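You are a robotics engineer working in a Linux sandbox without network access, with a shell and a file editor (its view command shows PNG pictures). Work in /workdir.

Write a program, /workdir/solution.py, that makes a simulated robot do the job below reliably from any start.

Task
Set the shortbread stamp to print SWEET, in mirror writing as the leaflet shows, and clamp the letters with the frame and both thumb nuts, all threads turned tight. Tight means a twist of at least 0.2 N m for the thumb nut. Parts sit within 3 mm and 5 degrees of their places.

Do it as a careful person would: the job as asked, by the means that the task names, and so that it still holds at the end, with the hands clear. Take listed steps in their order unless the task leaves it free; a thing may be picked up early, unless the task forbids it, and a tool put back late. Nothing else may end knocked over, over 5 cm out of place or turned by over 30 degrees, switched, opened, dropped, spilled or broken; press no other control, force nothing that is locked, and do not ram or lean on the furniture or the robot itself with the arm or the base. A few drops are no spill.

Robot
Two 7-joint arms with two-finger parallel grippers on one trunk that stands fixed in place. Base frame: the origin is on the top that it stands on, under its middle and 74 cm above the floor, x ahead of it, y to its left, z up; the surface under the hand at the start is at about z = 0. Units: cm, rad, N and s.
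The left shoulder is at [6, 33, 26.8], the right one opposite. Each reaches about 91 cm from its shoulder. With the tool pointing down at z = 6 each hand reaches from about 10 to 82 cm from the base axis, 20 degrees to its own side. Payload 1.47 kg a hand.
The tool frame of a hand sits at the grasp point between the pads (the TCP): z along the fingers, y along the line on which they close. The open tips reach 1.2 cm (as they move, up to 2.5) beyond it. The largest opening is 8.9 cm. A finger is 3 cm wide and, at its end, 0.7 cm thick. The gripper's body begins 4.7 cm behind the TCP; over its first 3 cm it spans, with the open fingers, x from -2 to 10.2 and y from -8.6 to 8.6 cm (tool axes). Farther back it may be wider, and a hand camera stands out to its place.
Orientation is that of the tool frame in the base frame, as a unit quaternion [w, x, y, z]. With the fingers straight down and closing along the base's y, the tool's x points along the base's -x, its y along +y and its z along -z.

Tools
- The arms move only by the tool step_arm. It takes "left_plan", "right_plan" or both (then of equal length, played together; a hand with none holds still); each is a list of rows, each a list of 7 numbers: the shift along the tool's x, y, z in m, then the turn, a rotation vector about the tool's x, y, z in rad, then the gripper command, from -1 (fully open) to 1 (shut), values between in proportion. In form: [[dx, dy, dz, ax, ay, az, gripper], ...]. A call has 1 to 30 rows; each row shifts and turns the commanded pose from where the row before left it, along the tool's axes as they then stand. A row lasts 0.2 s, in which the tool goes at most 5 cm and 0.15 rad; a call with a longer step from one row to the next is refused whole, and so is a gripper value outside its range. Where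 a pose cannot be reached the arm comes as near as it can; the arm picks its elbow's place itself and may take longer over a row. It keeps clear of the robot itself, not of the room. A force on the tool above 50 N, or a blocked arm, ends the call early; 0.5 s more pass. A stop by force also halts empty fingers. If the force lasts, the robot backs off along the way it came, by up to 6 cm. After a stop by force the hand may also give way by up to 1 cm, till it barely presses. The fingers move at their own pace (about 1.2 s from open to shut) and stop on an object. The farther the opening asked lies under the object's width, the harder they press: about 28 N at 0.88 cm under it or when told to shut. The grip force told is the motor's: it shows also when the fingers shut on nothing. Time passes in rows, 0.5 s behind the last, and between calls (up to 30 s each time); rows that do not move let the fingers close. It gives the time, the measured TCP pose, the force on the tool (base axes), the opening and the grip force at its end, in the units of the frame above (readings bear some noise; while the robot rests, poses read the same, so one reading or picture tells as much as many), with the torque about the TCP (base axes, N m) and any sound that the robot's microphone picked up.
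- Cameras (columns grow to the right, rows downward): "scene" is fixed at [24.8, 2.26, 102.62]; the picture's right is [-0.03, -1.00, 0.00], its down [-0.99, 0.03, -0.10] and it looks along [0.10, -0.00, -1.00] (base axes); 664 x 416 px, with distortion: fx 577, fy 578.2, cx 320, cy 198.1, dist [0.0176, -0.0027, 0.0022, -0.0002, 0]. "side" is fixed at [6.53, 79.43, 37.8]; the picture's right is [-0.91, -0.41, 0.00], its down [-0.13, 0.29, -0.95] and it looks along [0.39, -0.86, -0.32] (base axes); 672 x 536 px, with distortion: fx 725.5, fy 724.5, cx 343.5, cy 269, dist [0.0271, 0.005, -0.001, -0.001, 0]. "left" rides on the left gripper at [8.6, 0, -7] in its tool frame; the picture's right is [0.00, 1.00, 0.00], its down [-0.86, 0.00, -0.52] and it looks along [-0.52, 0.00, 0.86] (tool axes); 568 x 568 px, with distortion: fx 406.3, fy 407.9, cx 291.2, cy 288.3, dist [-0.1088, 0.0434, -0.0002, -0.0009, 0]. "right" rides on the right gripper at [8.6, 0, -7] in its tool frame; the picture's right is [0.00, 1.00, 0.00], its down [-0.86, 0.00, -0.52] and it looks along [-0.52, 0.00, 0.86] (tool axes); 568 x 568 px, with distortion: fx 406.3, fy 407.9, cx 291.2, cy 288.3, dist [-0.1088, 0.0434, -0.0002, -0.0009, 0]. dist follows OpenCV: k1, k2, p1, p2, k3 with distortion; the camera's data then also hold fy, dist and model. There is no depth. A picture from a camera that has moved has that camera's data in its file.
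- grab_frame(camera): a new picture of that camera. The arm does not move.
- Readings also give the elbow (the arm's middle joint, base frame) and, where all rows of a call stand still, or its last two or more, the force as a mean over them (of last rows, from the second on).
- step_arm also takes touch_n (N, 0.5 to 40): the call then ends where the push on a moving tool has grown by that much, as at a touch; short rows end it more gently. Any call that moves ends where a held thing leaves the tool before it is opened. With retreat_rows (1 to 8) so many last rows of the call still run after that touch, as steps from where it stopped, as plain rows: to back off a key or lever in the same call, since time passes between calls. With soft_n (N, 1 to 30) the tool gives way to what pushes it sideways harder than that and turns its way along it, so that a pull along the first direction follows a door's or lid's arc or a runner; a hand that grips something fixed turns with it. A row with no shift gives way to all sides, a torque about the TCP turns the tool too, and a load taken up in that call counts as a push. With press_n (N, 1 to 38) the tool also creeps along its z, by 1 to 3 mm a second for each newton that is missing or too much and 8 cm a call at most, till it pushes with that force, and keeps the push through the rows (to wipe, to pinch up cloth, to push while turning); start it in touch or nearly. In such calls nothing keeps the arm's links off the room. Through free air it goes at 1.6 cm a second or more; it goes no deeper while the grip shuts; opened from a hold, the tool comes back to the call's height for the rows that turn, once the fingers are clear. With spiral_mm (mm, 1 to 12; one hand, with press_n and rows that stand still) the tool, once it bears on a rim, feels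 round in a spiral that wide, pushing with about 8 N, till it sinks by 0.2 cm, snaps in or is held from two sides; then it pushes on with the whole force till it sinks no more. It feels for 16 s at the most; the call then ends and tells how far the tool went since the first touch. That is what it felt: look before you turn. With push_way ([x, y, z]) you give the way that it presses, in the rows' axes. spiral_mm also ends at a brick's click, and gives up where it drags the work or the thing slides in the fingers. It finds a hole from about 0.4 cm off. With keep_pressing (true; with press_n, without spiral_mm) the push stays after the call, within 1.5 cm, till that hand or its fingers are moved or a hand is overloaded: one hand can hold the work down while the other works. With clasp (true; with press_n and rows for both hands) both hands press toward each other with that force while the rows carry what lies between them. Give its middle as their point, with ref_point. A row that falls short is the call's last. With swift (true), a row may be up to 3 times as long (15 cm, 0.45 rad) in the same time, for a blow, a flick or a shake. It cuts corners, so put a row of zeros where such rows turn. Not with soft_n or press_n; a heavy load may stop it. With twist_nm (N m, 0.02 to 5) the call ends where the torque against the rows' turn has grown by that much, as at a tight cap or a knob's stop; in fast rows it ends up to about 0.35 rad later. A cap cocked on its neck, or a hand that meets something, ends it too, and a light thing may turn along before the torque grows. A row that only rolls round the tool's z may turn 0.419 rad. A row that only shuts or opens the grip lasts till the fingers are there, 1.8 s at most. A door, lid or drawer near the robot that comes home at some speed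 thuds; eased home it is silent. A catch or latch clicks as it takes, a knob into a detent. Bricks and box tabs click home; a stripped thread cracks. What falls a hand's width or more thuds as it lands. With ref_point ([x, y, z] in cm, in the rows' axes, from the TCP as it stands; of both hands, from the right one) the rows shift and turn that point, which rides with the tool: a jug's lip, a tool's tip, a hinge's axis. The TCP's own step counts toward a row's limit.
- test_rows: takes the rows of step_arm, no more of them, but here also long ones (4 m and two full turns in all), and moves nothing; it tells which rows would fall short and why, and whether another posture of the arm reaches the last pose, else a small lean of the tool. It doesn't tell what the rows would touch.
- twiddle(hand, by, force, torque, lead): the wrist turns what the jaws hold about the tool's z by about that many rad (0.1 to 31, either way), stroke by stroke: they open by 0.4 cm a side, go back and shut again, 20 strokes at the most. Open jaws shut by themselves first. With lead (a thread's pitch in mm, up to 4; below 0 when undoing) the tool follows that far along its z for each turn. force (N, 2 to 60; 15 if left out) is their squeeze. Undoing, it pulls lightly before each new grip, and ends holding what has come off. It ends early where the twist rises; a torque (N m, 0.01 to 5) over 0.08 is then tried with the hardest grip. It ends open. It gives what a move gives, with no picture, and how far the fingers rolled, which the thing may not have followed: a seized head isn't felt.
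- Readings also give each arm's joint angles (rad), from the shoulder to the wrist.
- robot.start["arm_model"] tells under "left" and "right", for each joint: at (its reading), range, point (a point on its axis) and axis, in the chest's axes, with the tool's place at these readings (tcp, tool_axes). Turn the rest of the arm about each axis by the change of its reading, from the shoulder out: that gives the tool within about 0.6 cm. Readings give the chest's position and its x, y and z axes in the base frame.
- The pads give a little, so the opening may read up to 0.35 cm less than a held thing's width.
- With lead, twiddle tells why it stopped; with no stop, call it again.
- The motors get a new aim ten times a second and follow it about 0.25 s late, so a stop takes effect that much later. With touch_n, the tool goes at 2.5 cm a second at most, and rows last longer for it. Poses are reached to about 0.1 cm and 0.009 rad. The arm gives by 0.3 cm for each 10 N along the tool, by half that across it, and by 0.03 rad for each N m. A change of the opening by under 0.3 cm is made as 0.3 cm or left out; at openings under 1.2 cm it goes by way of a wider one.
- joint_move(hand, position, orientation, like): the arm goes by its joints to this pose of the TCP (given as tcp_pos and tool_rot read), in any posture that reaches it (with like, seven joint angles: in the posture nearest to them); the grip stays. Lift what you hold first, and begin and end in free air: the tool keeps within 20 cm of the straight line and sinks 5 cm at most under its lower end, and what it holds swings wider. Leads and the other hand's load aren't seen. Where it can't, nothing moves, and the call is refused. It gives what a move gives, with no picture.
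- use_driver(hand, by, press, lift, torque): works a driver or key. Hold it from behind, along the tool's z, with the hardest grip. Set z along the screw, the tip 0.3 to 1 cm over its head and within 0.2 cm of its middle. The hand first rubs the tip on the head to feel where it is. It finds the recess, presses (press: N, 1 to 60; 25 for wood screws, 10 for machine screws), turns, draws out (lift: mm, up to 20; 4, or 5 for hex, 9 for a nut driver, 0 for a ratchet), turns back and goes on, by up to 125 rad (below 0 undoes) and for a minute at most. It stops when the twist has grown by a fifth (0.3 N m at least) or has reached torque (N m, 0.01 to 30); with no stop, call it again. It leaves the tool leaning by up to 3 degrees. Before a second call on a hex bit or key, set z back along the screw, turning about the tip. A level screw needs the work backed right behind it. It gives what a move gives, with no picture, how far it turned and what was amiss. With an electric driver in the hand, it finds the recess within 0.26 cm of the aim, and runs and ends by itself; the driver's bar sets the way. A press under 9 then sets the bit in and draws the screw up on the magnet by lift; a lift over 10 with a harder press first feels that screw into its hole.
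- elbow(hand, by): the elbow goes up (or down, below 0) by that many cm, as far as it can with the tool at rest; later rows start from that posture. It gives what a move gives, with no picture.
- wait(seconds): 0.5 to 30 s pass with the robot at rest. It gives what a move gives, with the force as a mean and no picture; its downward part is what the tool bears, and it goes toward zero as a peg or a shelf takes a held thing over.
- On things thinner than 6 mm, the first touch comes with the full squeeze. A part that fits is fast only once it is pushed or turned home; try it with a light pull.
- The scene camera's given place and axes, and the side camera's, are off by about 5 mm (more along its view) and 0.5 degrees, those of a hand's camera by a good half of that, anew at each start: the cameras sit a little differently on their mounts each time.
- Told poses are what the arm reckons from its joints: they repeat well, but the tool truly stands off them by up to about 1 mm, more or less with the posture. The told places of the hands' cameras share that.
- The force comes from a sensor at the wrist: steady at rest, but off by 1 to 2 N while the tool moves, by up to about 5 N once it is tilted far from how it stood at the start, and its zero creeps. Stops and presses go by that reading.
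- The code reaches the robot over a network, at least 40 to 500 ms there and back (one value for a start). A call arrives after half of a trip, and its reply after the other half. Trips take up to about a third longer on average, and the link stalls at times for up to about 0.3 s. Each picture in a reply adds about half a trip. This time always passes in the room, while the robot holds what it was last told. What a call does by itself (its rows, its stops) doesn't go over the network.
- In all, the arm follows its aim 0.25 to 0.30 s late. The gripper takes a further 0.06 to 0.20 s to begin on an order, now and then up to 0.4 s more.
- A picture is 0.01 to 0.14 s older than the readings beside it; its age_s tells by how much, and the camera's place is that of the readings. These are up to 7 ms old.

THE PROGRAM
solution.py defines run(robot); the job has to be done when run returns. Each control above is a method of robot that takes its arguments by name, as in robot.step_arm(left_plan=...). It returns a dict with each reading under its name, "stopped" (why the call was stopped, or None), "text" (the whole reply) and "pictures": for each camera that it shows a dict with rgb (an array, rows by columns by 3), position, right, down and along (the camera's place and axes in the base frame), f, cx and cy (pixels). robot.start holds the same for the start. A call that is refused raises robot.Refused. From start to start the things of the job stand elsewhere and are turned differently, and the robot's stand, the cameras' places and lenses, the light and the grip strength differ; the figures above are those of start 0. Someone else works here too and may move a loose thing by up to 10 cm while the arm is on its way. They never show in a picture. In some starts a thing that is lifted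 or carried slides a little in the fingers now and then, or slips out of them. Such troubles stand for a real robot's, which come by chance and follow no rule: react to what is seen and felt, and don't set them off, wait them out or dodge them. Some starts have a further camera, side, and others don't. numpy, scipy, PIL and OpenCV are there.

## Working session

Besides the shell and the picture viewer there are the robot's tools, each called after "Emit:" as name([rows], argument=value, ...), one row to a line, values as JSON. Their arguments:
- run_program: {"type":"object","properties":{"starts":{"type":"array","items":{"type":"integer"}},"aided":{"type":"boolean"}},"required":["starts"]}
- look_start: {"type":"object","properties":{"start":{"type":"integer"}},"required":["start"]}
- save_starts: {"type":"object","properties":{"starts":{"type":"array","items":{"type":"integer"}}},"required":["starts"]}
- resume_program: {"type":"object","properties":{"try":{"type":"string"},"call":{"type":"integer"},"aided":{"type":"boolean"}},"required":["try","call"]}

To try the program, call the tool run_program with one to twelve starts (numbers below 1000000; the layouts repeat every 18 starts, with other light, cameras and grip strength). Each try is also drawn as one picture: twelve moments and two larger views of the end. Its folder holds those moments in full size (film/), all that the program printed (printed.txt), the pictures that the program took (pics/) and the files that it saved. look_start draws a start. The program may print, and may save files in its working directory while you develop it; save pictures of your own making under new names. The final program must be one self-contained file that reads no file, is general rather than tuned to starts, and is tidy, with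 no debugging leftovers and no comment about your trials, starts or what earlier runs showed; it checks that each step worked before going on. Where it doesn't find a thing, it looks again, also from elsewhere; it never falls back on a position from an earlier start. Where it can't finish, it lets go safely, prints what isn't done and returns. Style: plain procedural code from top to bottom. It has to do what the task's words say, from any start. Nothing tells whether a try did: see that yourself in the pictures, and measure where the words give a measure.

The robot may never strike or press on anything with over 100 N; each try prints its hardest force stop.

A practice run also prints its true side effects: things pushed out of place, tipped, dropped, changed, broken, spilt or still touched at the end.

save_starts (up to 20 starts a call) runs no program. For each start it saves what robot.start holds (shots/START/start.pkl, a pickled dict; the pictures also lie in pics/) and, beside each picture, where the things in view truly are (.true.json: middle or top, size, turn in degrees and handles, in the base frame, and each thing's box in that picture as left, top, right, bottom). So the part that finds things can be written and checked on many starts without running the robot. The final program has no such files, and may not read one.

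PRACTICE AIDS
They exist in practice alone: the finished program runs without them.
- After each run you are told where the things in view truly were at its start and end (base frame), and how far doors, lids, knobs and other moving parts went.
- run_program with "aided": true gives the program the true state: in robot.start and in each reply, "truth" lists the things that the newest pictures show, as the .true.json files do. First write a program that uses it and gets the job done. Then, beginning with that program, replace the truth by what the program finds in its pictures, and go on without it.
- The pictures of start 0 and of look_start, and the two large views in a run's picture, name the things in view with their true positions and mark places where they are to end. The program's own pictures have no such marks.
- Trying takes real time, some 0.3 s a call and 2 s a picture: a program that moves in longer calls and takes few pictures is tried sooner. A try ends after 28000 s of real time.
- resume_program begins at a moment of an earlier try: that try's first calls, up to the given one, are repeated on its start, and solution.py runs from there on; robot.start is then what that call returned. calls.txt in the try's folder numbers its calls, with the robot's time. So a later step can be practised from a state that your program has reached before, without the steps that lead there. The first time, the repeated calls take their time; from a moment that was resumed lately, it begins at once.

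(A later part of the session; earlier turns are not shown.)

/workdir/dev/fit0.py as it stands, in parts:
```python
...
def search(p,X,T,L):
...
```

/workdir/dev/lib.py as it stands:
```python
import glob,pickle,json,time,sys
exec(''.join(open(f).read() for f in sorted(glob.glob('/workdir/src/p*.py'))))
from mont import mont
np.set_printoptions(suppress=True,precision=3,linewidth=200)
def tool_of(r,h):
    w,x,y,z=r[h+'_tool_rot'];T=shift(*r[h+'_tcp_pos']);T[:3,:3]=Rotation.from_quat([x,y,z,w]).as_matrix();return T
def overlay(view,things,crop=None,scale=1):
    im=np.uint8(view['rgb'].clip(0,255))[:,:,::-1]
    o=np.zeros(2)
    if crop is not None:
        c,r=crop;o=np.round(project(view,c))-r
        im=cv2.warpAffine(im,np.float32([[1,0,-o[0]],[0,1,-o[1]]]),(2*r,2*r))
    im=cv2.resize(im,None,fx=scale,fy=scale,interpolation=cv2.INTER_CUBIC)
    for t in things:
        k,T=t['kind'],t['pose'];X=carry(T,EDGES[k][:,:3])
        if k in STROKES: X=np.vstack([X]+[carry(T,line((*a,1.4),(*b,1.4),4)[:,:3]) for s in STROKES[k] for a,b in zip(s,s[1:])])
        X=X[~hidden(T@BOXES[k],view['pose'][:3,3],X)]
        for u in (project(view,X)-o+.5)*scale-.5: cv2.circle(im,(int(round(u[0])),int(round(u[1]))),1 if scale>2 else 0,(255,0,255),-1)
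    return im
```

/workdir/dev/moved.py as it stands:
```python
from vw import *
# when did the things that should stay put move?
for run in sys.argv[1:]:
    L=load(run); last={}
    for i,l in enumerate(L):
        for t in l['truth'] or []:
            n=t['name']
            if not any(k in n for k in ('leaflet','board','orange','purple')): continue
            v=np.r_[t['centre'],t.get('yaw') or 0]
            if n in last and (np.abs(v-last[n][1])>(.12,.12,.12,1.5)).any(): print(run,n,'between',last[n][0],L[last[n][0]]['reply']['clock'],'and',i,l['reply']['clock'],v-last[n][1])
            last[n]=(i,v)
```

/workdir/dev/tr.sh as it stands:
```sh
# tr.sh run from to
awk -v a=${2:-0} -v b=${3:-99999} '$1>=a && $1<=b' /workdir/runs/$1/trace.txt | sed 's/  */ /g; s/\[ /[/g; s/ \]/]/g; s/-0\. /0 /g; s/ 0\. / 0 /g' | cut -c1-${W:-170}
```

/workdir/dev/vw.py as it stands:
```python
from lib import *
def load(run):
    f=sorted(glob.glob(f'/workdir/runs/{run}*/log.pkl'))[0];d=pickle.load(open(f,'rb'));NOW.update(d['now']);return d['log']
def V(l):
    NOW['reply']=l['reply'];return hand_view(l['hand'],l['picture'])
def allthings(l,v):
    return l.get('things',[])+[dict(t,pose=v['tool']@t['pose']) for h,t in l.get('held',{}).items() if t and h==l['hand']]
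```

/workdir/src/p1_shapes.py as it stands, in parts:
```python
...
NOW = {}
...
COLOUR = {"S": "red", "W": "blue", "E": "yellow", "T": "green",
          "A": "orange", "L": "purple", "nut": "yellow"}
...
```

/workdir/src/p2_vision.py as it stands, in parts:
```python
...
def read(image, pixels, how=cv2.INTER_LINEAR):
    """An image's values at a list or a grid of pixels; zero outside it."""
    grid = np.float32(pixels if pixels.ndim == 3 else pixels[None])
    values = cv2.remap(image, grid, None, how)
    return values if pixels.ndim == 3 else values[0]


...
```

Emit:
run_program(starts=[9,11,13,14,4,8,2,3,0,15,397,412], aided=true)

```text
start 9: the program ran to its end; ended at 1318 s after 588 calls; force stops 0; side effects: none; picture: runs/016_start9/film.png
truly, at the start (base frame, cm): stamp block middle [37.3, 15.0, 2.8], turned -90.0 degrees; red letter tile middle [33.6, 27.7, 2.2], turned 20.0 degrees; blue letter tile middle [35.9, 47.5, 2.2], turned -16.0 degrees; yellow letter tile middle [41.5, 45.7, 2.2], turned 77.0 degrees; yellow letter tile middle [30.1, 17.6, 0.8], turned 2.0 degrees; green letter tile middle [44.3, 16.3, 2.2], turned 85.0 degrees; letter frame middle [44.5, -6.5, 2.3], turned -90.0 degrees; thumb nut middle [39.9, -19.8, 0.6], turned 17.0 degrees; thumb nut middle [33.7, -18.6, 1.1], turned -11.0 degrees; stamp leaflet middle [57.9, 15.0, 13.3], turned -90.0 degrees; purple letter tile middle [44.3, 38.5, 2.2], turned 0.0 degrees; teal work board middle [40.3, 15.0, 1.0], turned -90.0 degrees; orange letter tile middle [35.8, 44.0, 2.2], turned -90.0 degrees
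truly, at the end (base frame, cm): stamp block middle [37.3, 15.5, 2.8], turned -90.0 degrees; red letter tile middle [37.3, 11.6, 3.8], turned 90.0 degrees; blue letter tile middle [37.3, 13.5, 3.8], turned -90.0 degrees; yellow letter tile middle [37.3, 17.5, 3.8], turned -90.0 degrees; yellow letter tile middle [37.3, 15.5, 3.8], turned -90.0 degrees; green letter tile middle [37.3, 19.4, 3.8], turned -90.0 degrees; letter frame middle [37.4, 15.5, 3.4], turned 90.0 degrees; thumb nut middle [37.3, 23.3, 4.2], turned 43.0 degrees; thumb nut middle [37.3, 7.7, 4.2], turned -115.0 degrees; orange letter tile middle [36.3, 43.7, 2.2], turned -86.0 degrees; purple letter tile middle [44.3, 38.5, 2.2], turned 0.0 degrees
Looking again: the E tile has moved.
The stamp is set to print SWEET; the frame is on and both nuts are tight.

start 11: the program ran to its end; ended at 385 s after 195 calls; force stops 0; side effects: stamp e2 is still touched; picture: runs/016_start11/film.png
truly, at the start (base frame, cm): stamp block middle [38.3, 8.4, 2.8], turned -1.0 degrees; red letter tile middle [45.3, 23.1, 2.2], turned 58.0 degrees; blue letter tile middle [31.3, 42.1, 1.4], turned 129.0 degrees; yellow letter tile middle [57.9, 38.2, 0.8], turned 61.0 degrees; yellow letter tile middle [34.8, 22.7, 0.8], turned 142.0 degrees; green letter tile middle [30.6, 23.2, 1.4], turned -89.0 degrees; letter frame middle [49.5, -11.5, 2.3], turned -90.0 degrees; thumb nut middle [41.1, -16.4, 1.4], turned 7.0 degrees; thumb nut middle [38.4, -24.9, 0.6], turned 158.0 degrees; teal work board middle [45.3, 10.0, 1.0], turned -90.0 degrees; purple letter tile middle [49.3, 33.5, 2.2], turned 0.0 degrees; orange letter tile middle [40.8, 39.0, 2.2], turned -90.0 degrees; stamp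 leaflet middle [62.9, 10.0, 13.3], turned -90.0 degrees
truly, at the end (base frame, cm): stamp block middle [40.2, 5.9, 2.8], turned 90.0 degrees; red letter tile middle [40.3, 2.0, 3.8], turned 90.0 degrees; blue letter tile middle [40.3, 3.9, 3.8], turned -90.0 degrees; yellow letter tile middle [57.9, 38.2, 0.8], turned 61.0 degrees; yellow letter tile middle [31.2, 10.0, 26.0], turned 120.0 degrees; green letter tile middle [33.4, 32.3, 1.4], turned -81.0 degrees; letter frame middle [49.5, -11.5, 2.3], turned -90.0 degrees; thumb nut middle [41.1, -16.4, 1.4], turned 7.0 degrees; thumb nut middle [38.4, -24.9, 0.6], turned 158.0 degrees; teal work board middle [45.3, 10.0, 1.0], turned -90.0 degrees; orange letter tile middle [40.8, 39.0, 2.2], turned -90.0 degrees; stamp leaflet middle [62.9, 10.0, 13.3], turned -90.0 degrees; purple letter tile middle [49.3, 33.5, 2.2], turned 0.0 degrees
Looking again: the right hand finds no free way.
Looking again: the right hand was stopped on its way.
Looking again: the right hand was stopped on its way.
Looking again: the right hand was stopped on its way.
Looking again: the right hand was stopped on its way.
dev: enough

start 13: the program ran to its end; ended at 1094 s after 549 calls; force stops 0; side effects: none; picture: runs/016_start13/film.png
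truly, at the start (base frame, cm): stamp block middle [40.0, 11.2, 2.8], turned -172.0 degrees; red letter tile middle [36.2, 34.0, 1.4], turned 13.0 degrees; blue letter tile middle [36.2, 48.4, 1.4], turned 155.0 degrees; yellow letter tile middle [35.8, 26.8, 0.8], turned 10.0 degrees; yellow letter tile middle [30.5, 19.0, 1.4], turned -111.0 degrees; green letter tile middle [49.6, 54.2, 1.4], turned 58.0 degrees; letter frame middle [49.8, -7.3, 2.3], turned -90.0 degrees; thumb nut middle [44.7, -8.4, 1.4], turned -109.0 degrees; thumb nut middle [40.9, -0.1, 1.4], turned 100.0 degrees; stamp leaflet middle [63.2, 14.2, 13.3], turned -90.0 degrees; teal work board middle [45.6, 14.3, 1.0], turned -90.0 degrees; orange letter tile middle [41.1, 43.3, 2.2], turned -90.0 degrees; purple letter tile middle [49.6, 37.7, 2.2], turned 0.0 degrees
truly, at the end (base frame, cm): stamp block middle [44.6, 16.3, 2.8], turned 90.0 degrees; red letter tile middle [44.6, 12.4, 3.8], turned 90.0 degrees; blue letter tile middle [44.6, 14.4, 3.8], turned -90.0 degrees; yellow letter tile middle [44.6, 16.3, 3.8], turned -90.0 degrees; yellow letter tile middle [44.6, 18.3, 3.8], turned -90.0 degrees; green letter tile middle [44.6, 20.2, 3.8], turned -89.0 degrees; letter frame middle [44.6, 16.4, 3.5], turned 90.0 degrees; thumb nut middle [44.6, 24.1, 4.2], turned -81.0 degrees; thumb nut middle [44.6, 8.5, 4.3], turned 108.0 degrees; orange letter tile middle [41.1, 43.2, 2.2], turned -90.0 degrees; purple letter tile middle [49.6, 37.7, 2.2], turned 0.0 degrees
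The stamp is set to print SWEET; the frame is on and both nuts are tight.

start 14: the program ran to its end; ended at 1554 s after 699 calls; force stops 0; side effects: none; picture: runs/016_start14/film.png
truly, at the start (base frame, cm): stamp block middle [30.8, 18.4, 2.5], turned -85.0 degrees; red letter tile middle [27.5, 39.2, 1.4], turned -140.0 degrees; blue letter tile middle [41.0, 50.6, 2.2], turned -132.0 degrees; yellow letter tile middle [27.4, 43.8, 1.4], turned -126.0 degrees; yellow letter tile middle [28.7, 41.4, 0.8], turned 174.0 degrees; green letter tile middle [38.7, 24.1, 2.2], turned -126.0 degrees; letter frame middle [44.5, -1.5, 2.3], turned -90.0 degrees; thumb nut middle [37.9, 13.6, 1.4], turned 129.0 degrees; thumb nut middle [39.4, 5.4, 1.4], turned -172.0 degrees; stamp leaflet middle [57.9, 20.0, 13.3], turned -90.0 degrees; teal work board middle [40.3, 20.0, 1.0], turned -90.0 degrees
truly, at the end (base frame, cm): stamp block middle [28.3, 8.0, 2.0], turned -90.0 degrees; red letter tile middle [28.3, 4.1, 3.0], turned 90.0 degrees; blue letter tile middle [28.3, 6.1, 3.0], turned -90.0 degrees; yellow letter tile middle [28.3, 10.0, 3.0], turned -90.0 degrees; yellow letter tile middle [28.3, 8.0, 3.0], turned -90.0 degrees; green letter tile middle [28.3, 11.9, 3.0], turned -90.0 degrees; letter frame middle [28.3, 8.0, 2.7], turned -90.0 degrees; thumb nut middle [28.4, 15.8, 3.4], turned 123.0 degrees; thumb nut middle [28.3, 0.2, 3.5], turned -145.0 degrees; orange letter tile middle [35.8, 49.0, 2.2], turned -90.0 degrees; purple letter tile middle [44.3, 43.5, 2.2], turned 0.0 degrees; teal work board middle [40.3, 20.0, 1.0], turned -90.0 degrees
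Looking again: the right hand was stopped on its way.
Looking again: the right hand was stopped on its way.
The stamp is set to print SWEET; the frame is on and both nuts are tight.

start 4: the program ran to its end; ended at 1271 s after 519 calls; force stops 0; side effects: none; picture: runs/016_start4/film.png
truly, at the start (base frame, cm): stamp block middle [42.5, 19.5, 2.8], turned -90.0 degrees; red letter tile middle [32.0, 35.9, 1.4], turned -100.0 degrees; blue letter tile middle [45.1, 47.9, 2.2], turned -54.0 degrees; yellow letter tile middle [33.7, 31.5, 1.4], turned -81.0 degrees; yellow letter tile middle [35.7, 24.6, 1.4], turned 99.0 degrees; green letter tile middle [48.2, 34.0, 2.2], turned -23.0 degrees; letter frame middle [49.6, -2.1, 2.3], turned -90.0 degrees; thumb nut middle [40.4, -11.8, 1.4], turned 159.0 degrees; thumb nut middle [48.6, 10.8, 1.4], turned -142.0 degrees; orange letter tile middle [41.1, 48.5, 2.2], turned -90.0 degrees; purple letter tile middle [49.6, 42.9, 2.2], turned 0.0 degrees; stamp leaflet middle [63.1, 19.4, 13.3], turned -90.0 degrees; teal work board middle [45.5, 19.4, 1.0], turned -90.0 degrees
truly, at the end (base frame, cm): stamp block middle [42.5, 19.4, 2.8], turned -90.0 degrees; red letter tile middle [42.5, 15.4, 3.8], turned -91.0 degrees; blue letter tile middle [42.5, 17.4, 3.8], turned -90.0 degrees; yellow letter tile middle [42.5, 21.3, 3.8], turned -90.0 degrees; yellow letter tile middle [42.5, 19.4, 3.8], turned -91.0 degrees; green letter tile middle [42.5, 23.3, 3.8], turned -90.0 degrees; letter frame middle [42.5, 19.4, 3.4], turned 90.0 degrees; thumb nut middle [42.6, 27.2, 4.2], turned -176.0 degrees; thumb nut middle [42.4, 11.6, 4.2], turned -146.0 degrees; orange letter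 tile middle [41.2, 48.4, 2.2], turned -90.0 degrees; purple letter tile middle [49.6, 42.9, 2.2], turned 0.0 degrees
The stamp is set to print SWEET; the frame is on and both nuts are tight.

start 8: the program ran to its end; ended at 1373 s after 589 calls; force stops 0; side effects: none; picture: runs/016_start8/film.png
truly, at the start (base frame, cm): stamp block middle [36.2, 11.2, 2.7], turned 5.0 degrees; red letter tile middle [34.2, 24.9, 1.4], turned -124.0 degrees; blue letter tile middle [34.2, 47.2, 1.4], turned -113.0 degrees; yellow letter tile middle [49.9, 49.2, 2.2], turned 5.0 degrees; yellow letter tile middle [41.1, 21.8, 2.2], turned -160.0 degrees; green letter tile middle [32.3, 30.6, 1.4], turned -160.0 degrees; letter frame middle [49.5, -1.5, 2.3], turned -90.0 degrees; thumb nut middle [45.8, 19.7, 1.4], turned -40.0 degrees; thumb nut middle [43.2, -11.7, 1.4], turned -166.0 degrees; orange letter tile middle [40.8, 49.0, 2.2], turned -90.0 degrees; purple letter tile middle [49.3, 43.5, 2.2], turned 0.0 degrees; stamp leaflet middle [62.9, 20.0, 13.3], turned -90.0 degrees; teal work board middle [45.3, 20.0, 1.0], turned -90.0 degrees
truly, at the end (base frame, cm): stamp block middle [33.6, 7.7, 2.0], turned -89.0 degrees; red letter tile middle [33.7, 3.8, 3.0], turned -89.0 degrees; blue letter tile middle [33.6, 5.8, 3.0], turned -90.0 degrees; yellow letter tile middle [33.6, 9.6, 3.0], turned -90.0 degrees; yellow letter tile middle [33.6, 7.7, 3.0], turned -89.0 degrees; green letter tile middle [33.6, 11.6, 3.0], turned -89.0 degrees; letter frame middle [33.6, 7.8, 2.7], turned 91.0 degrees; thumb nut middle [33.5, 15.5, 3.4], turned -42.0 degrees; thumb nut middle [33.7, -0.1, 3.4], turned -154.0 degrees; orange letter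 tile middle [40.8, 49.0, 2.2], turned -90.0 degrees; purple letter tile middle [49.3, 43.5, 2.2], turned 0.0 degrees
Looking again: the T tile has moved.
The stamp is set to print SWEET; the frame is on and both nuts are tight.

start 2: the program ran to its end; ended at 1213 s after 556 calls; force stops 0; side effects: none; picture: runs/016_start2/film.png
truly, at the start (base frame, cm): stamp block middle [42.3, 10.0, 2.8], turned -90.0 degrees; red letter tile middle [31.3, 11.3, 1.4], turned 121.0 degrees; blue letter tile middle [35.8, 29.3, 1.4], turned -16.0 degrees; yellow letter tile middle [44.4, 35.5, 2.2], turned 6.0 degrees; yellow letter tile middle [51.0, 37.8, 2.2], turned -110.0 degrees; green letter tile middle [46.0, 48.2, 1.4], turned -89.0 degrees; letter frame middle [49.5, -11.5, 2.3], turned -90.0 degrees; thumb nut middle [41.8, -4.5, 1.4], turned -115.0 degrees; thumb nut middle [38.4, -24.2, 1.0], turned 22.0 degrees; orange letter tile middle [40.8, 39.0, 2.2], turned -90.0 degrees; purple letter tile middle [49.3, 33.5, 2.2], turned 0.0 degrees; stamp leaflet middle [62.9, 10.0, 13.3], turned -90.0 degrees; teal work board middle [45.3, 10.0, 1.0], turned -90.0 degrees
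truly, at the end (base frame, cm): stamp block middle [42.3, 10.3, 2.8], turned -90.0 degrees; red letter tile middle [42.3, 6.4, 3.8], turned 89.0 degrees; blue letter tile middle [42.3, 8.4, 3.8], turned -90.0 degrees; yellow letter tile middle [42.4, 10.3, 3.8], turned -90.0 degrees; yellow letter tile middle [42.4, 12.3, 3.8], turned -90.0 degrees; green letter tile middle [42.4, 14.2, 3.8], turned -91.0 degrees; letter frame middle [42.4, 10.3, 3.4], turned 89.0 degrees; thumb nut middle [42.3, 2.5, 4.2], turned -113.0 degrees; thumb nut middle [42.4, 18.1, 4.2], turned 136.0 degrees; orange letter tile middle [40.8, 39.0, 2.2], turned -90.0 degrees; purple letter tile middle [49.3, 33.5, 2.2], turned 0.0 degrees
Looking again: the nut slipped out of the fingers.
The stamp is set to print SWEET; the frame is on and both nuts are tight.

start 3: the program ran to its end; ended at 1853 s after 926 calls; force stops 0; side effects: none; picture: runs/016_start3/film.png
truly, at the start (base frame, cm): stamp block middle [36.7, 7.4, 2.7], turned -41.0 degrees; red letter tile middle [41.8, 18.3, 2.2], turned 11.0 degrees; blue letter tile middle [39.0, 47.9, 1.4], turned -118.0 degrees; yellow letter tile middle [48.9, 56.3, 1.4], turned 13.0 degrees; yellow letter tile middle [32.0, 39.3, 1.4], turned -72.0 degrees; green letter tile middle [32.9, 33.6, 1.4], turned -40.0 degrees; letter frame middle [49.6, -8.5, 2.3], turned -91.0 degrees; thumb nut middle [49.0, 12.7, 1.4], turned -135.0 degrees; thumb nut middle [36.1, -15.6, 1.0], turned -172.0 degrees; orange letter tile middle [41.5, 42.1, 2.2], turned -91.0 degrees; purple letter tile middle [49.9, 36.5, 2.2], turned -1.0 degrees; stamp leaflet middle [63.2, 12.8, 13.3], turned -91.0 degrees; teal work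 board middle [45.6, 13.0, 1.0], turned -91.0 degrees
truly, at the end (base frame, cm): stamp block middle [31.3, 13.0, 2.0], turned -91.0 degrees; red letter tile middle [31.4, 16.9, 3.0], turned -91.0 degrees; blue letter tile middle [31.3, 15.0, 3.0], turned 89.0 degrees; yellow letter tile middle [31.3, 11.1, 3.0], turned 89.0 degrees; yellow letter tile middle [31.3, 13.0, 3.0], turned 89.0 degrees; green letter tile middle [31.3, 9.1, 3.0], turned 89.0 degrees; letter frame middle [31.3, 13.0, 2.7], turned -91.0 degrees; thumb nut middle [31.5, 20.8, 3.5], turned -172.0 degrees; thumb nut middle [31.2, 5.2, 3.5], turned 135.0 degrees; orange letter tile middle [41.5, 42.1, 2.2], turned -91.0 degrees; purple letter tile middle [49.9, 36.5, 2.2], turned -1.0 degrees
Looking again: the W tile has moved.
Looking again: the E tile slipped out of the fingers.
Looking again: no E tile is to be seen.
Looking again: the frame slipped out of the fingers.
Looking again: the S tile has left the block.
Looking again: no S tile is to be seen.
Looking again: no S tile is to be seen.
The stamp is set to print SWEET; the frame is on and both nuts are tight.

start 0: the program ran to its end; ended at 2206 s after 998 calls; force stops 0; side effects: none; picture: runs/016_start0/film.png
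truly, at the start (base frame, cm): stamp block middle [47.1, -1.6, 2.8], turned -97.0 degrees; red letter tile middle [32.5, 11.2, 1.4], turned -153.0 degrees; blue letter tile middle [45.6, 14.6, 2.2], turned -26.0 degrees; yellow letter tile middle [42.7, 34.6, 1.4], turned 113.0 degrees; yellow letter tile middle [38.6, 22.3, 2.2], turned -153.0 degrees; green letter tile middle [35.1, 11.6, 0.8], turned -12.0 degrees; letter frame middle [50.0, -22.4, 2.3], turned -90.0 degrees; thumb nut middle [42.0, -22.8, 1.4], turned 29.0 degrees; thumb nut middle [35.9, -30.9, 0.6], turned -123.0 degrees; purple letter tile middle [49.7, 22.6, 2.2], turned 0.0 degrees; orange letter tile middle [41.2, 28.1, 2.2], turned -90.0 degrees; stamp leaflet middle [63.4, -0.9, 13.3], turned -90.0 degrees; teal work board middle [45.7, -0.9, 1.0], turned -90.0 degrees
truly, at the end (base frame, cm): stamp block middle [47.0, -1.5, 2.8], turned -97.0 degrees; red letter tile middle [46.6, -5.4, 3.8], turned -97.0 degrees; blue letter tile middle [46.8, -3.5, 3.8], turned -97.0 degrees; yellow letter tile middle [47.3, 0.4, 3.8], turned -97.0 degrees; yellow letter tile middle [47.0, -1.5, 3.8], turned -97.0 degrees; green letter tile middle [47.5, 2.3, 3.8], turned -97.0 degrees; letter frame middle [47.0, -1.5, 3.4], turned -97.0 degrees; thumb nut middle [46.1, -9.3, 4.2], turned 48.0 degrees; thumb nut middle [48.0, 6.2, 4.2], turned 74.0 degrees; orange letter tile middle [41.2, 28.1, 2.2], turned -90.0 degrees
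Looking again: the S tile has moved.
Looking again: the W tile slipped out of the fingers.
Looking again: the E tile slipped out of the fingers.
Looking again: the right hand finds no free way.
Looking again: the E tile slipped out of the fingers.
Looking again: the frame slipped out of the fingers.
Looking again: the right hand finds no free way.
Looking again: the fingers met something on their way down.
Looking again: the frame slipped out of the fingers.
The stamp is set to print SWEET; the frame is on and both nuts are tight.

start 15: the program ran to its end; ended at 1076 s after 536 calls; force stops 0; side effects: none; picture: runs/016_start15/film.png
truly, at the start (base frame, cm): stamp block middle [36.1, 7.9, 2.6], turned 1.0 degrees; red letter tile middle [30.8, 25.2, 1.4], turned -73.0 degrees; blue letter tile middle [43.5, 45.6, 1.4], turned -109.0 degrees; yellow letter tile middle [41.8, 19.8, 2.2], turned 19.0 degrees; yellow letter tile middle [36.2, 44.9, 1.4], turned -78.0 degrees; green letter tile middle [35.9, 19.8, 1.7], turned 53.0 degrees; letter frame middle [50.3, -13.3, 2.3], turned -89.0 degrees; thumb nut middle [43.6, -5.4, 1.4], turned 110.0 degrees; thumb nut middle [37.4, -19.0, 1.0], turned -23.0 degrees; orange letter tile middle [40.7, 37.0, 2.2], turned -89.0 degrees; purple letter tile middle [49.3, 31.7, 2.2], turned 1.0 degrees; teal work board middle [45.7, 8.1, 1.0], turned -89.0 degrees; stamp leaflet middle [63.4, 8.4, 13.3], turned -89.0 degrees
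truly, at the end (base frame, cm): stamp block middle [33.8, 3.7, 2.0], turned 91.0 degrees; red letter tile middle [33.9, -0.2, 3.0], turned -89.0 degrees; blue letter tile middle [33.9, 1.7, 3.0], turned -89.0 degrees; yellow letter tile middle [33.8, 3.7, 3.0], turned -88.0 degrees; yellow letter tile middle [33.8, 5.6, 3.0], turned -88.0 degrees; green letter tile middle [33.7, 7.6, 3.0], turned -88.0 degrees; letter frame middle [33.8, 3.6, 2.7], turned -88.0 degrees; thumb nut middle [34.0, -4.1, 3.5], turned 108.0 degrees; thumb nut middle [33.6, 11.5, 3.4], turned -24.0 degrees; orange letter tile middle [40.7, 37.0, 2.2], turned -89.0 degrees; purple letter tile middle [49.3, 31.7, 2.2], turned 1.0 degrees
The stamp is set to print SWEET; the frame is on and both nuts are tight.

start 397: the program ran to its end; ended at 1231 s after 587 calls; force stops 0; side effects: none; picture: runs/016_start397/film.png
truly, at the start (base frame, cm): stamp block middle [39.7, 13.3, 2.8], turned 74.0 degrees; red letter tile middle [50.4, 51.3, 2.2], turned 115.0 degrees; blue letter tile middle [32.9, 38.0, 1.4], turned -158.0 degrees; yellow letter tile middle [31.1, 22.5, 1.4], turned 31.0 degrees; yellow letter tile middle [39.4, 45.5, 2.2], turned 120.0 degrees; green letter tile middle [40.9, 60.7, 1.4], turned -83.0 degrees; letter frame middle [49.5, -1.5, 2.3], turned -90.0 degrees; thumb nut middle [48.6, 16.1, 1.4], turned 20.0 degrees; thumb nut middle [42.1, -0.5, 1.4], turned 143.0 degrees; orange letter tile middle [40.8, 49.0, 2.2], turned -90.0 degrees; purple letter tile middle [49.3, 43.5, 2.2], turned 0.0 degrees; stamp leaflet middle [62.9, 20.0, 13.3], turned -90.0 degrees; teal work board middle [45.3, 20.0, 1.0], turned -90.0 degrees
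truly, at the end (base frame, cm): stamp block middle [40.0, 16.0, 2.8], turned -91.0 degrees; red letter tile middle [40.0, 12.1, 3.8], turned 89.0 degrees; blue letter tile middle [40.0, 14.1, 3.8], turned -90.0 degrees; yellow letter tile middle [40.0, 16.0, 3.8], turned -91.0 degrees; yellow letter tile middle [40.0, 18.0, 3.8], turned -90.0 degrees; green letter tile middle [40.1, 20.0, 3.8], turned -90.0 degrees; letter frame middle [40.0, 16.1, 3.4], turned 90.0 degrees; thumb nut middle [40.1, 23.8, 4.2], turned -14.0 degrees; thumb nut middle [39.9, 8.2, 4.3], turned 143.0 degrees; orange letter tile middle [40.8, 49.0, 2.2], turned -90.0 degrees; purple letter tile middle [49.3, 43.5, 2.2], turned 0.0 degrees
Looking again: the W tile has moved.
Looking again: the nut slipped out of the fingers.
The stamp is set to print SWEET; the frame is on and both nuts are tight.

start 412: the program ran to its end; ended at 1089 s after 561 calls; force stops 0; side effects: none; picture: runs/016_start412/film.png
truly, at the start (base frame, cm): stamp block middle [42.3, 10.0, 2.8], turned -90.0 degrees; red letter tile middle [31.6, 16.8, 1.4], turned -51.0 degrees; blue letter tile middle [47.7, 14.1, 2.2], turned 169.0 degrees; yellow letter tile middle [35.8, 34.1, 1.4], turned -68.0 degrees; yellow letter tile middle [37.9, 44.4, 1.4], turned -172.0 degrees; green letter tile middle [32.1, 21.6, 1.4], turned -7.0 degrees; letter frame middle [49.5, -11.5, 2.3], turned -90.0 degrees; thumb nut middle [47.6, 0.7, 1.4], turned -97.0 degrees; thumb nut middle [43.3, -11.7, 1.4], turned -88.0 degrees; orange letter tile middle [40.8, 39.0, 2.2], turned -90.0 degrees; purple letter tile middle [49.3, 33.5, 2.2], turned 0.0 degrees; teal work board middle [45.3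, 10.0, 1.0], turned -90.0 degrees; stamp leaflet middle [62.9, 10.0, 13.3], turned -90.0 degrees
truly, at the end (base frame, cm): stamp block middle [42.5, 9.9, 2.8], turned -90.0 degrees; red letter tile middle [42.5, 6.0, 3.8], turned 90.0 degrees; blue letter tile middle [42.5, 8.0, 3.8], turned -91.0 degrees; yellow letter tile middle [42.5, 9.9, 3.8], turned -90.0 degrees; yellow letter tile middle [42.5, 11.8, 3.8], turned -90.0 degrees; green letter tile middle [42.5, 13.8, 3.8], turned -91.0 degrees; letter frame middle [42.5, 9.8, 3.4], turned -90.0 degrees; thumb nut middle [42.4, 2.1, 4.2], turned -106.0 degrees; thumb nut middle [42.5, 17.7, 4.2], turned -62.0 degrees; orange letter tile middle [40.8, 39.0, 2.2], turned -90.0 degrees; purple letter tile middle [49.3, 33.5, 2.2], turned 0.0 degrees
Looking again: no T tile is to be seen.
The stamp is set to print SWEET; the frame is on and both nuts are tight.
```

```bash
cd /workdir; W=330 sh dev/tr.sh 016_start11 290 | head -30; echo; W=330 sh dev/tr.sh 016_start14 | grep -B6 -A1 "SETBACK" | grep -v survey | head -40; for r in runs/016_*; do sh dev/tr.sh $(basename $r) | grep bears_twist | cut -c1-150; done
```

```text
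296.4 find #24 E [34.8 22.7 0.8 147.6 90.] 0.03 True 
316.8 sight #25 [0. -0.01 0.02 -0.93 0 0.]
325.9 take right E gap 2.4 24.3 [-0.22 0 2.42] q7 -1.269
328.1 REFUSED joint_move it found no way there; nothing moved
328.1 REFUSED joint_move it found no way there; nothing moved
330.4 REFUSED joint_move it found no way there; nothing moved
330.4 REFUSED joint_move it found no way there; nothing moved
332.7 REFUSED joint_move it found no way there; nothing moved
332.7 REFUSED joint_move it found no way there; nothing moved
335.4 REFUSED joint_move it found no way there; nothing moved
335.4 REFUSED joint_move it found no way there; nothing moved
338.2 REFUSED joint_move it found no way there; nothing moved
338.2 REFUSED joint_move it found no way there; nothing moved
338.2 SETBACK relay/put_down the right hand finds no free way
338.2 REFUSED joint_move it found no way there; nothing moved
338.2 REFUSED joint_move it found no way there; nothing moved
338.2 REFUSED joint_move it found no way there; nothing moved
338.2 REFUSED joint_move it found no way there; nothing moved
338.2 REFUSED joint_move it found no way there; nothing moved
338.2 REFUSED joint_move it found no way there; nothing moved
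338.2 REFUSED joint_move it found no way there; nothing moved
338.2 REFUSED joint_move it found no way there; nothing moved
338.2 REFUSED joint_move it found no way there; nothing moved
338.2 REFUSED joint_move it found no way there; nothing moved
338.2 REFUSED joint_move it found no way there; nothing moved
338.2 REFUSED joint_move it found no way there; nothing moved
351.6 > ['put_down'] step_arm right hand out of reach, approached as far as the arm can: row 3 (row 3: the arm would meet the other arm; short by 0.7 cm and 0.0 rad)
355.1 SETBACK clear_hands/put_aside/put_down the right hand was stopped on its way
355.1 REFUSED joint_move it found no way there; nothing moved
355.1 REFUSED joint_move it found no way there; nothing moved

125.5 put_down right [28.26 7.91 2.4 -89.93 0.]
138.7 inspect_plate #10 block [28.29 8.01 2.31 -89.82 0.39]
152.4 find #12 S [27.4 39.2 1.4 40.2 0.] 0.15 True 
174.1 REFUSED joint_move it found no way there; nothing moved
174.1 REFUSED joint_move it found no way there; nothing moved
180.4 > ['take'] step_arm right hand out of reach, approached as far as the arm can: row 3 (row 3: the arm would meet the other arm; short by 0.6 cm and 0.0 rad)
183.5 SETBACK relay/take the right hand was stopped on its way
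253.5 inspect_plate #19 block [28.29 8.02 2.34 -89.83 0.33]
267.1 find #21 S [27.5 39.2 1.4 40.3 0.] 0.13 True 
288.6 REFUSED joint_move it found no way there; nothing moved
288.6 REFUSED joint_move it found no way there; nothing moved
295.2 > ['take'] step_arm right hand out of reach, approached as far as the arm can: row 3 (row 3: the arm would meet the other arm; short by 0.6 cm and 0.0 rad)
298.2 SETBACK relay/take the right hand was stopped on its way
1863.0 bears_twist True 0.06 0.24 0.23 0.22 0.22 0.18 0.19 0.15 0.12 0.13 0.1 0.09 0.06 0.03 0.06 0.1 0.21 0.21 0.32
2174.2 bears_twist True 0.0 0.31
825.4 bears_twist True 0.01 0.28
1061.0 bears_twist True -0.01 0.23
1227.5 bears_twist True 0.01 0.21 0.2 0.18 0.17 0.17 0.16 0.13 0.08 0.1 0.1 0.07 0.06 0.03 0.01 0.0 -0.01 0.08 0.16 0.22 0.25
1509.8 bears_twist True -0.01 0.2 0.21 0.21 0.19 0.18 0.15 0.16 0.06 0.14 0.1 0.1 0.05 0.07 0.07 0.05 0.01 0.0 -0.03 -0.03 0.02 0.07 0.18 0.24
762.2 bears_twist True -0.01 0.12 0.1 0.09 0.06 0.07 0.05 0.02 0.0 -0.03 0.01 0.1 0.12 0.2 0.25
1044.1 bears_twist True -0.01 0.2 0.23
866.3 bears_twist True -0.01 0.32
1177.9 bears_twist True 0.01 0.36
1532.4 bears_twist True -0.01 0.11 0.09 0.08 0.07 0.05 0.01 0.02 0.01 -0.04 -0.03 0.04 0.1 0.16 0.21 0.26
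1822.2 bears_twist True -0.01 0.21 0.25
961.4 bears_twist True 0.0 0.32
1200.6 bears_twist True 0.0 0.33
932.5 bears_twist True 0.01 0.11 0.1 0.09 0.06 0.05 -0.01 0.07 0.14 0.18 0.24
1218.1 bears_twist True -0.02 0.27
830.2 bears_twist True -0.02 0.3
1053.5 bears_twist True 0.01 0.34
1051.2 bears_twist True -0.01 0.19 0.2 0.17 0.17 0.13 0.13 0.15 0.13 0.14 0.13 0.11 0.1 0.08 0.06 0.06 0.04 -0.03 0.02 -0.01 -0.07 0.07 0.14 0.18 0.23
1336.8 bears_twist True 0.01 0.17 0.14 0.14 0.14 0.12 0.09 0.11 0.07 0.07 0.07 0.05 0.01 0.01 0.08 0.15 0.22 0.26
995.0 bears_twist True -0.01 0.27
1283.1 bears_twist True -0.01 0.25
```

```bash
cd /workdir; W=230 sh dev/tr.sh 016_start0 | grep -B3 "SETBACK" | grep -v survey | head -60; python dev/moved.py $(ls runs | grep '^016')
```

```text
82.9 inspect_plate #6 block [47.07 -1.61 3.15 -96.58 0.24]
94.1 find #8 S [32.4 11.2 1.4 26.4 0.] 0.10 True 
107.6 SETBACK take/sight the S tile has moved
--
286.2 sight #25 [-0.09 0.06 0 0. 0 -0.1]
294.4 take left W gap 1.8 27.8 [-0.8 0 2.38] q7 3.051
295.8 > ['line_up'] joint_move stopped (left hand): the held thing left the tool
297.3 SETBACK insert/line_up the W tile slipped out of the fingers
--
660.6 sight #55 [-0.05 -0.03 0 0 0 0.11]
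668.9 take left E gap 1.8 28.2 [-0.8 0 2.38] q7 -1.194
670.2 > ['line_up'] joint_move stopped (left hand): the held thing left the tool
672.4 SETBACK insert/line_up the E tile slipped out of the fingers
706.2 SETBACK lay_block/inspect_plate the right hand finds no free way
--
820.8 sight #70 [-0.09 -0.05 0 0. 0 -0.67]
828.7 take left E gap 1.8 27.7 [-0.8 0 2.38] q7 -0.716
830.0 > ['line_up'] joint_move stopped (left hand): the held thing left the tool
831.6 SETBACK insert/line_up the E tile slipped out of the fingers
--
1205.0 sight #104 [0.01 0.06 -0.05 0 0 -0.05]
1213.7 take right frame gap 4.4 26.3 [0. 0 2.01] q7 -0.798
1215.1 > ['line_up'] joint_move stopped (right hand): the held thing left the tool
1216.6 SETBACK insert/line_up the frame slipped out of the fingers
1249.3 SETBACK lay_block/inspect_plate the right hand finds no free way
--
1339.9 track #119 True 1.0 [0.01 0.08 -0.02 0 0 -0.05]
1339.9 sight #119 [0.01 0.08 -0.02 0 0 -0.05]
1341.9 > ['reach_round'] step_arm stopped in row 8 (right hand): touch
1344.2 SETBACK relay/take/reach_round the fingers met something on their way down
--
1474.5 track #133 True 0.96 [-0.01 0.08 -0.01 0 0 -0.05]
1474.5 sight #133 [-0.01 0.08 -0.01 0 0 -0.05]
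1481.2 > ['take'] step_arm stopped in row 6 (right hand): the held thing left the tool
1483.0 SETBACK take the frame slipped out of the fingers
016_start3 stamp leaflet between 88 827.5 and 90 861.6 [0.2 0.1 0.  1. ]
016_start9 orange letter tile between 8 97.7 and 9 110.0 [ 0.5 -0.3  0.   4. ]
```

```bash
cd /workdir; cat > dev/sb.py <<'E'
from vw import *
import re
# setbacks of runs with the truth of the parts around them
for run in sys.argv[1:]:
    L=load(run);T=open(f'/workdir/runs/{run}/trace.txt').read().split('\n')
    for k,ln in enumerate(T):
        m=re.search(r'SETBACK .* no (\w+)',ln) or re.search(r'SETBACK .* the (\w+)( tile)? (has left|is not where)',ln) or re.search(r'SETBACK .* cannot get at the (\w+)',ln)
        if m and 'free way' not in ln:
            t=float(ln.split()[0]);kind=m.group(1);name={'nut':'nut'}.get(kind) or COLOUR.get(kind,kind)
            seen=[(i,[(x['centre'],x['yaw'],x['tilt']) for x in l['truth'] or [] if name in x['name']]) for i,l in enumerate(L) if l['reply']['clock']<=t]
            print(run,ln[:90],[s for s in seen if s[1]][-1:],'board',NOW['board'][:2,3].round(1))
E
cd dev; python sb.py 016_start3 016_start412; cd ..; W=420 sh dev/tr.sh 016_start412 | grep "survey\|find.* T \|SETB"; W=420 sh dev/tr.sh 016_start3 800 1330| grep -v "track\|check_hold"
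```

```text
016_start3 528.8 SETBACK find no E tile is to be seen [(52, [([60.2, 42.0, 0.8], -17.0, 90), ([40.4, 2.9, 3.8], -91.0, 0)])] board [45.5 12.9]
016_start3 904.6 SETBACK lay_block the S tile has left the block [(95, [([40.3, -1.1, 3.8], 89.0, 0)])] board [45.5 12.9]
016_start3 953.3 SETBACK find no S tile is to be seen [(102, [([40.3, -1.1, 3.8], 89.0, 0)])] board [45.5 12.9]
016_start3 1107.2 SETBACK find no S tile is to be seen [(125, [([31.5, 17.0, 3.0], -91.0, 0)])] board [45.5 12.9]
016_start412 377.1 SETBACK find no T tile is to be seen [(34, [([22.7, 24.7, 1.4], -8.0, 0)])] board [45.2  9.8]
41.1 survey #4 block [42.3 9.9 3.2 -90.2 0.4] 0.00; frame [49.5 -11.5 2.5 -90.2 0.1] 0.00; E [35.7 33.9 1.4 -70.8 0.] 0.12; T [31.9 21.3 1.4 -8.3 0.] 0.05; E [37.9 44.3 1.4 -171.5 0.] 0.07; L [49.3 33.3 2.2 -1.3 0.] 0.06; A [40.7 38.8 2.2 -91.3 0.] 0.12; nut [47.5 0.5 1.4 -1. 0.] 0.08; W [47.7 13.9 2.2 166.8 0.] 0.04; S [31.5 16.6 1.4 129.1 0.] 0.14; nut [43.2 -11.9 1.4 8.9 0.] 0.02
377.1 SETBACK find no T tile is to be seen
458.3 survey #49 block [42.3 9.7 3.2 -90.3 0.7] 0.00; frame [49.5 -11.5 2.4 -90.1 0.5] 0.00; L [49.3 33.2 2.2 -1.3 0.] 0.05; A [40.7 38.8 2.2 -88.7 0.] 0.08; T [22.6 24.6 1.4 -8.8 0.] 0.08; nut [47.6 0.5 1.4 -5. 0.] 0.03; nut [43.3 -11.9 1.4 2. 0.] 0.03; W [-1.4 -0.8 1.4 -70.1 0.] 0.39
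483.5 find #53 T [22.7 24.7 1.4 -8.1 0.] 0.08 True 
529.0 find #57 T [42.3 13.7 3.9 -89.7 1.9] 0.12 False [0.02 -0.08 0.15]
804.3 find #85 T [40.4 6.7 3.9 -90.1 0.8] 0.13 False [-0.07 -0.05 0.18]
817.0 inspect_plate #87 frame [49.53 -8.56 2.42 -90.85 0.14]
817.0 find #87 frame [49.5 -8.6 2.4 -90.9 0.1] 0.00 None 
827.5 sight #88 [-0.01 0.06 0 0 0 -0.04]
835.0 take right frame gap 4.39 23.0 [3. 0 2.01] q7 -1.096
837.3 > ['put_down'] joint_move stopped (right hand): the held thing left the tool
840.0 SETBACK relay/put_down the frame slipped out of the fingers
883.8 survey #93 block [40.3 3. 3.2 -90.7 3.7] 0.00; frame [44. -0.7 4.1 -153.7 34.5] 0.00; L [49.9 36.4 2.2 -1.5 0.] 0.05; A [41.4 42. 2.2 -91.9 0.] 0.10; nut [48.9 12.6 1.4 -1.6 0.] 0.02; nut [36.1 -15.3 1.8 -98.9 22.9] 0.04
904.6 inspect_plate #95 block [40.36 2.8 3.16 -90.67 0.2]
904.6 SETBACK lay_block the S tile has left the block
938.5 survey #100 block [40.3 2.8 3.2 -90.7 0.5] 0.00; frame [44.4 -1. 2. -151.9 30.8] 0.00; A [41.4 42. 2.2 -91.2 0.] 0.09; L [49.9 36.5 2.2 0.3 0.] 0.09; nut [36.1 -15.3 1.8 -100.4 22.9] 0.05; nut [48.9 12.6 1.4 -2.6 0.] 0.03
953.3 inspect_plate #102 block [40.35 2.82 3.15 -90.68 0.53]
953.3 SETBACK find no S tile is to be seen
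1025.3 survey #117 block [40.4 2.8 3.2 -90.7 0.5] 0.00; frame [44.1 -0.6 3.8 -154.3 33.] 0.00; L [49.9 36.4 2.2 -0.1 0.] 0.04; A [41.4 42. 2.2 -90.8 0.] 0.12; nut [49. 12.6 1.4 -2.4 0.] 0.02; S [40.1 -1.1 3.8 85. 0.] 0.20; nut [36.2 -15.5 1.8 -94.6 22.9] 0.04; W [-0.2 -0.6 1. 93.6 100.3] 0.14
1051.9 inspect_plate #119 block [40.38 2.79 3.19 -90.68 0.73]
1064.2 sight #120 [-0.03 0.06 -0.02 0 0 0.01]
1072.0 take left block gap 5.01 25.1 [-1.5 0 0.59] q7 2.274
1089.2 put_down left [31.49 13.08 2.4 89.28 0.]
1097.5 inspect_plate #123 block [31.46 13.01 2.35 89.29 0.6]
1107.2 SETBACK find no S tile is to be seen
1196.9 survey #140 block [31.4 13. 2.4 89.3 0.2] 0.00; frame [48. -5.2 2.4 -111. 1.4] 0.00; L [49.9 36.4 2.2 -0.8 0.] 0.03; S [31.4 16.9 3. 91.6 0.] 0.06; A [41.4 42.1 2.2 -91.7 0.] 0.11; nut [49.1 12.9 1.4 -1. 0.] 0.04; W [-1.1 0.6 1.4 76.8 0.] 0.30; nut [35.9 -15.5 1.4 2.2 0.] 0.07
1213.0 inspect_plate #142 block [31.45 13.01 2.35 89.28 0.38]
1226.3 find #144 S [31.5 16.9 3.2 89.2 1.] 0.14 False [-0.02 0.02 0.16]
1243.6 inspect_plate #146 frame [48.05 -5.14 2.44 -110.94 0.31]
1243.6 find #146 frame [48. -5.1 2.4 -110.9 0.3] 0.00 None 
1262.8 sight #147 [0.07 -0.02 0.01 0 0 -0.05]
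1270.2 take right frame gap 4.39 24.4 [0. 0 2.01] q7 2.532
1285.9 feel_in True [-0.01 -0.01 0.06 0.25 0.06 0.16]
1305.6 inspect_plate #150 frame [31.44 13.04 2.84 88.99 0.21]
1305.6 find #150 frame [31.4 13. 2.8 89. 0.2] 0.00 None [-0.05 0.02 -0.04]
1323.9 find #152 nut [49. 12.7 1.4 -90.7 0.] 0.04 True 
```

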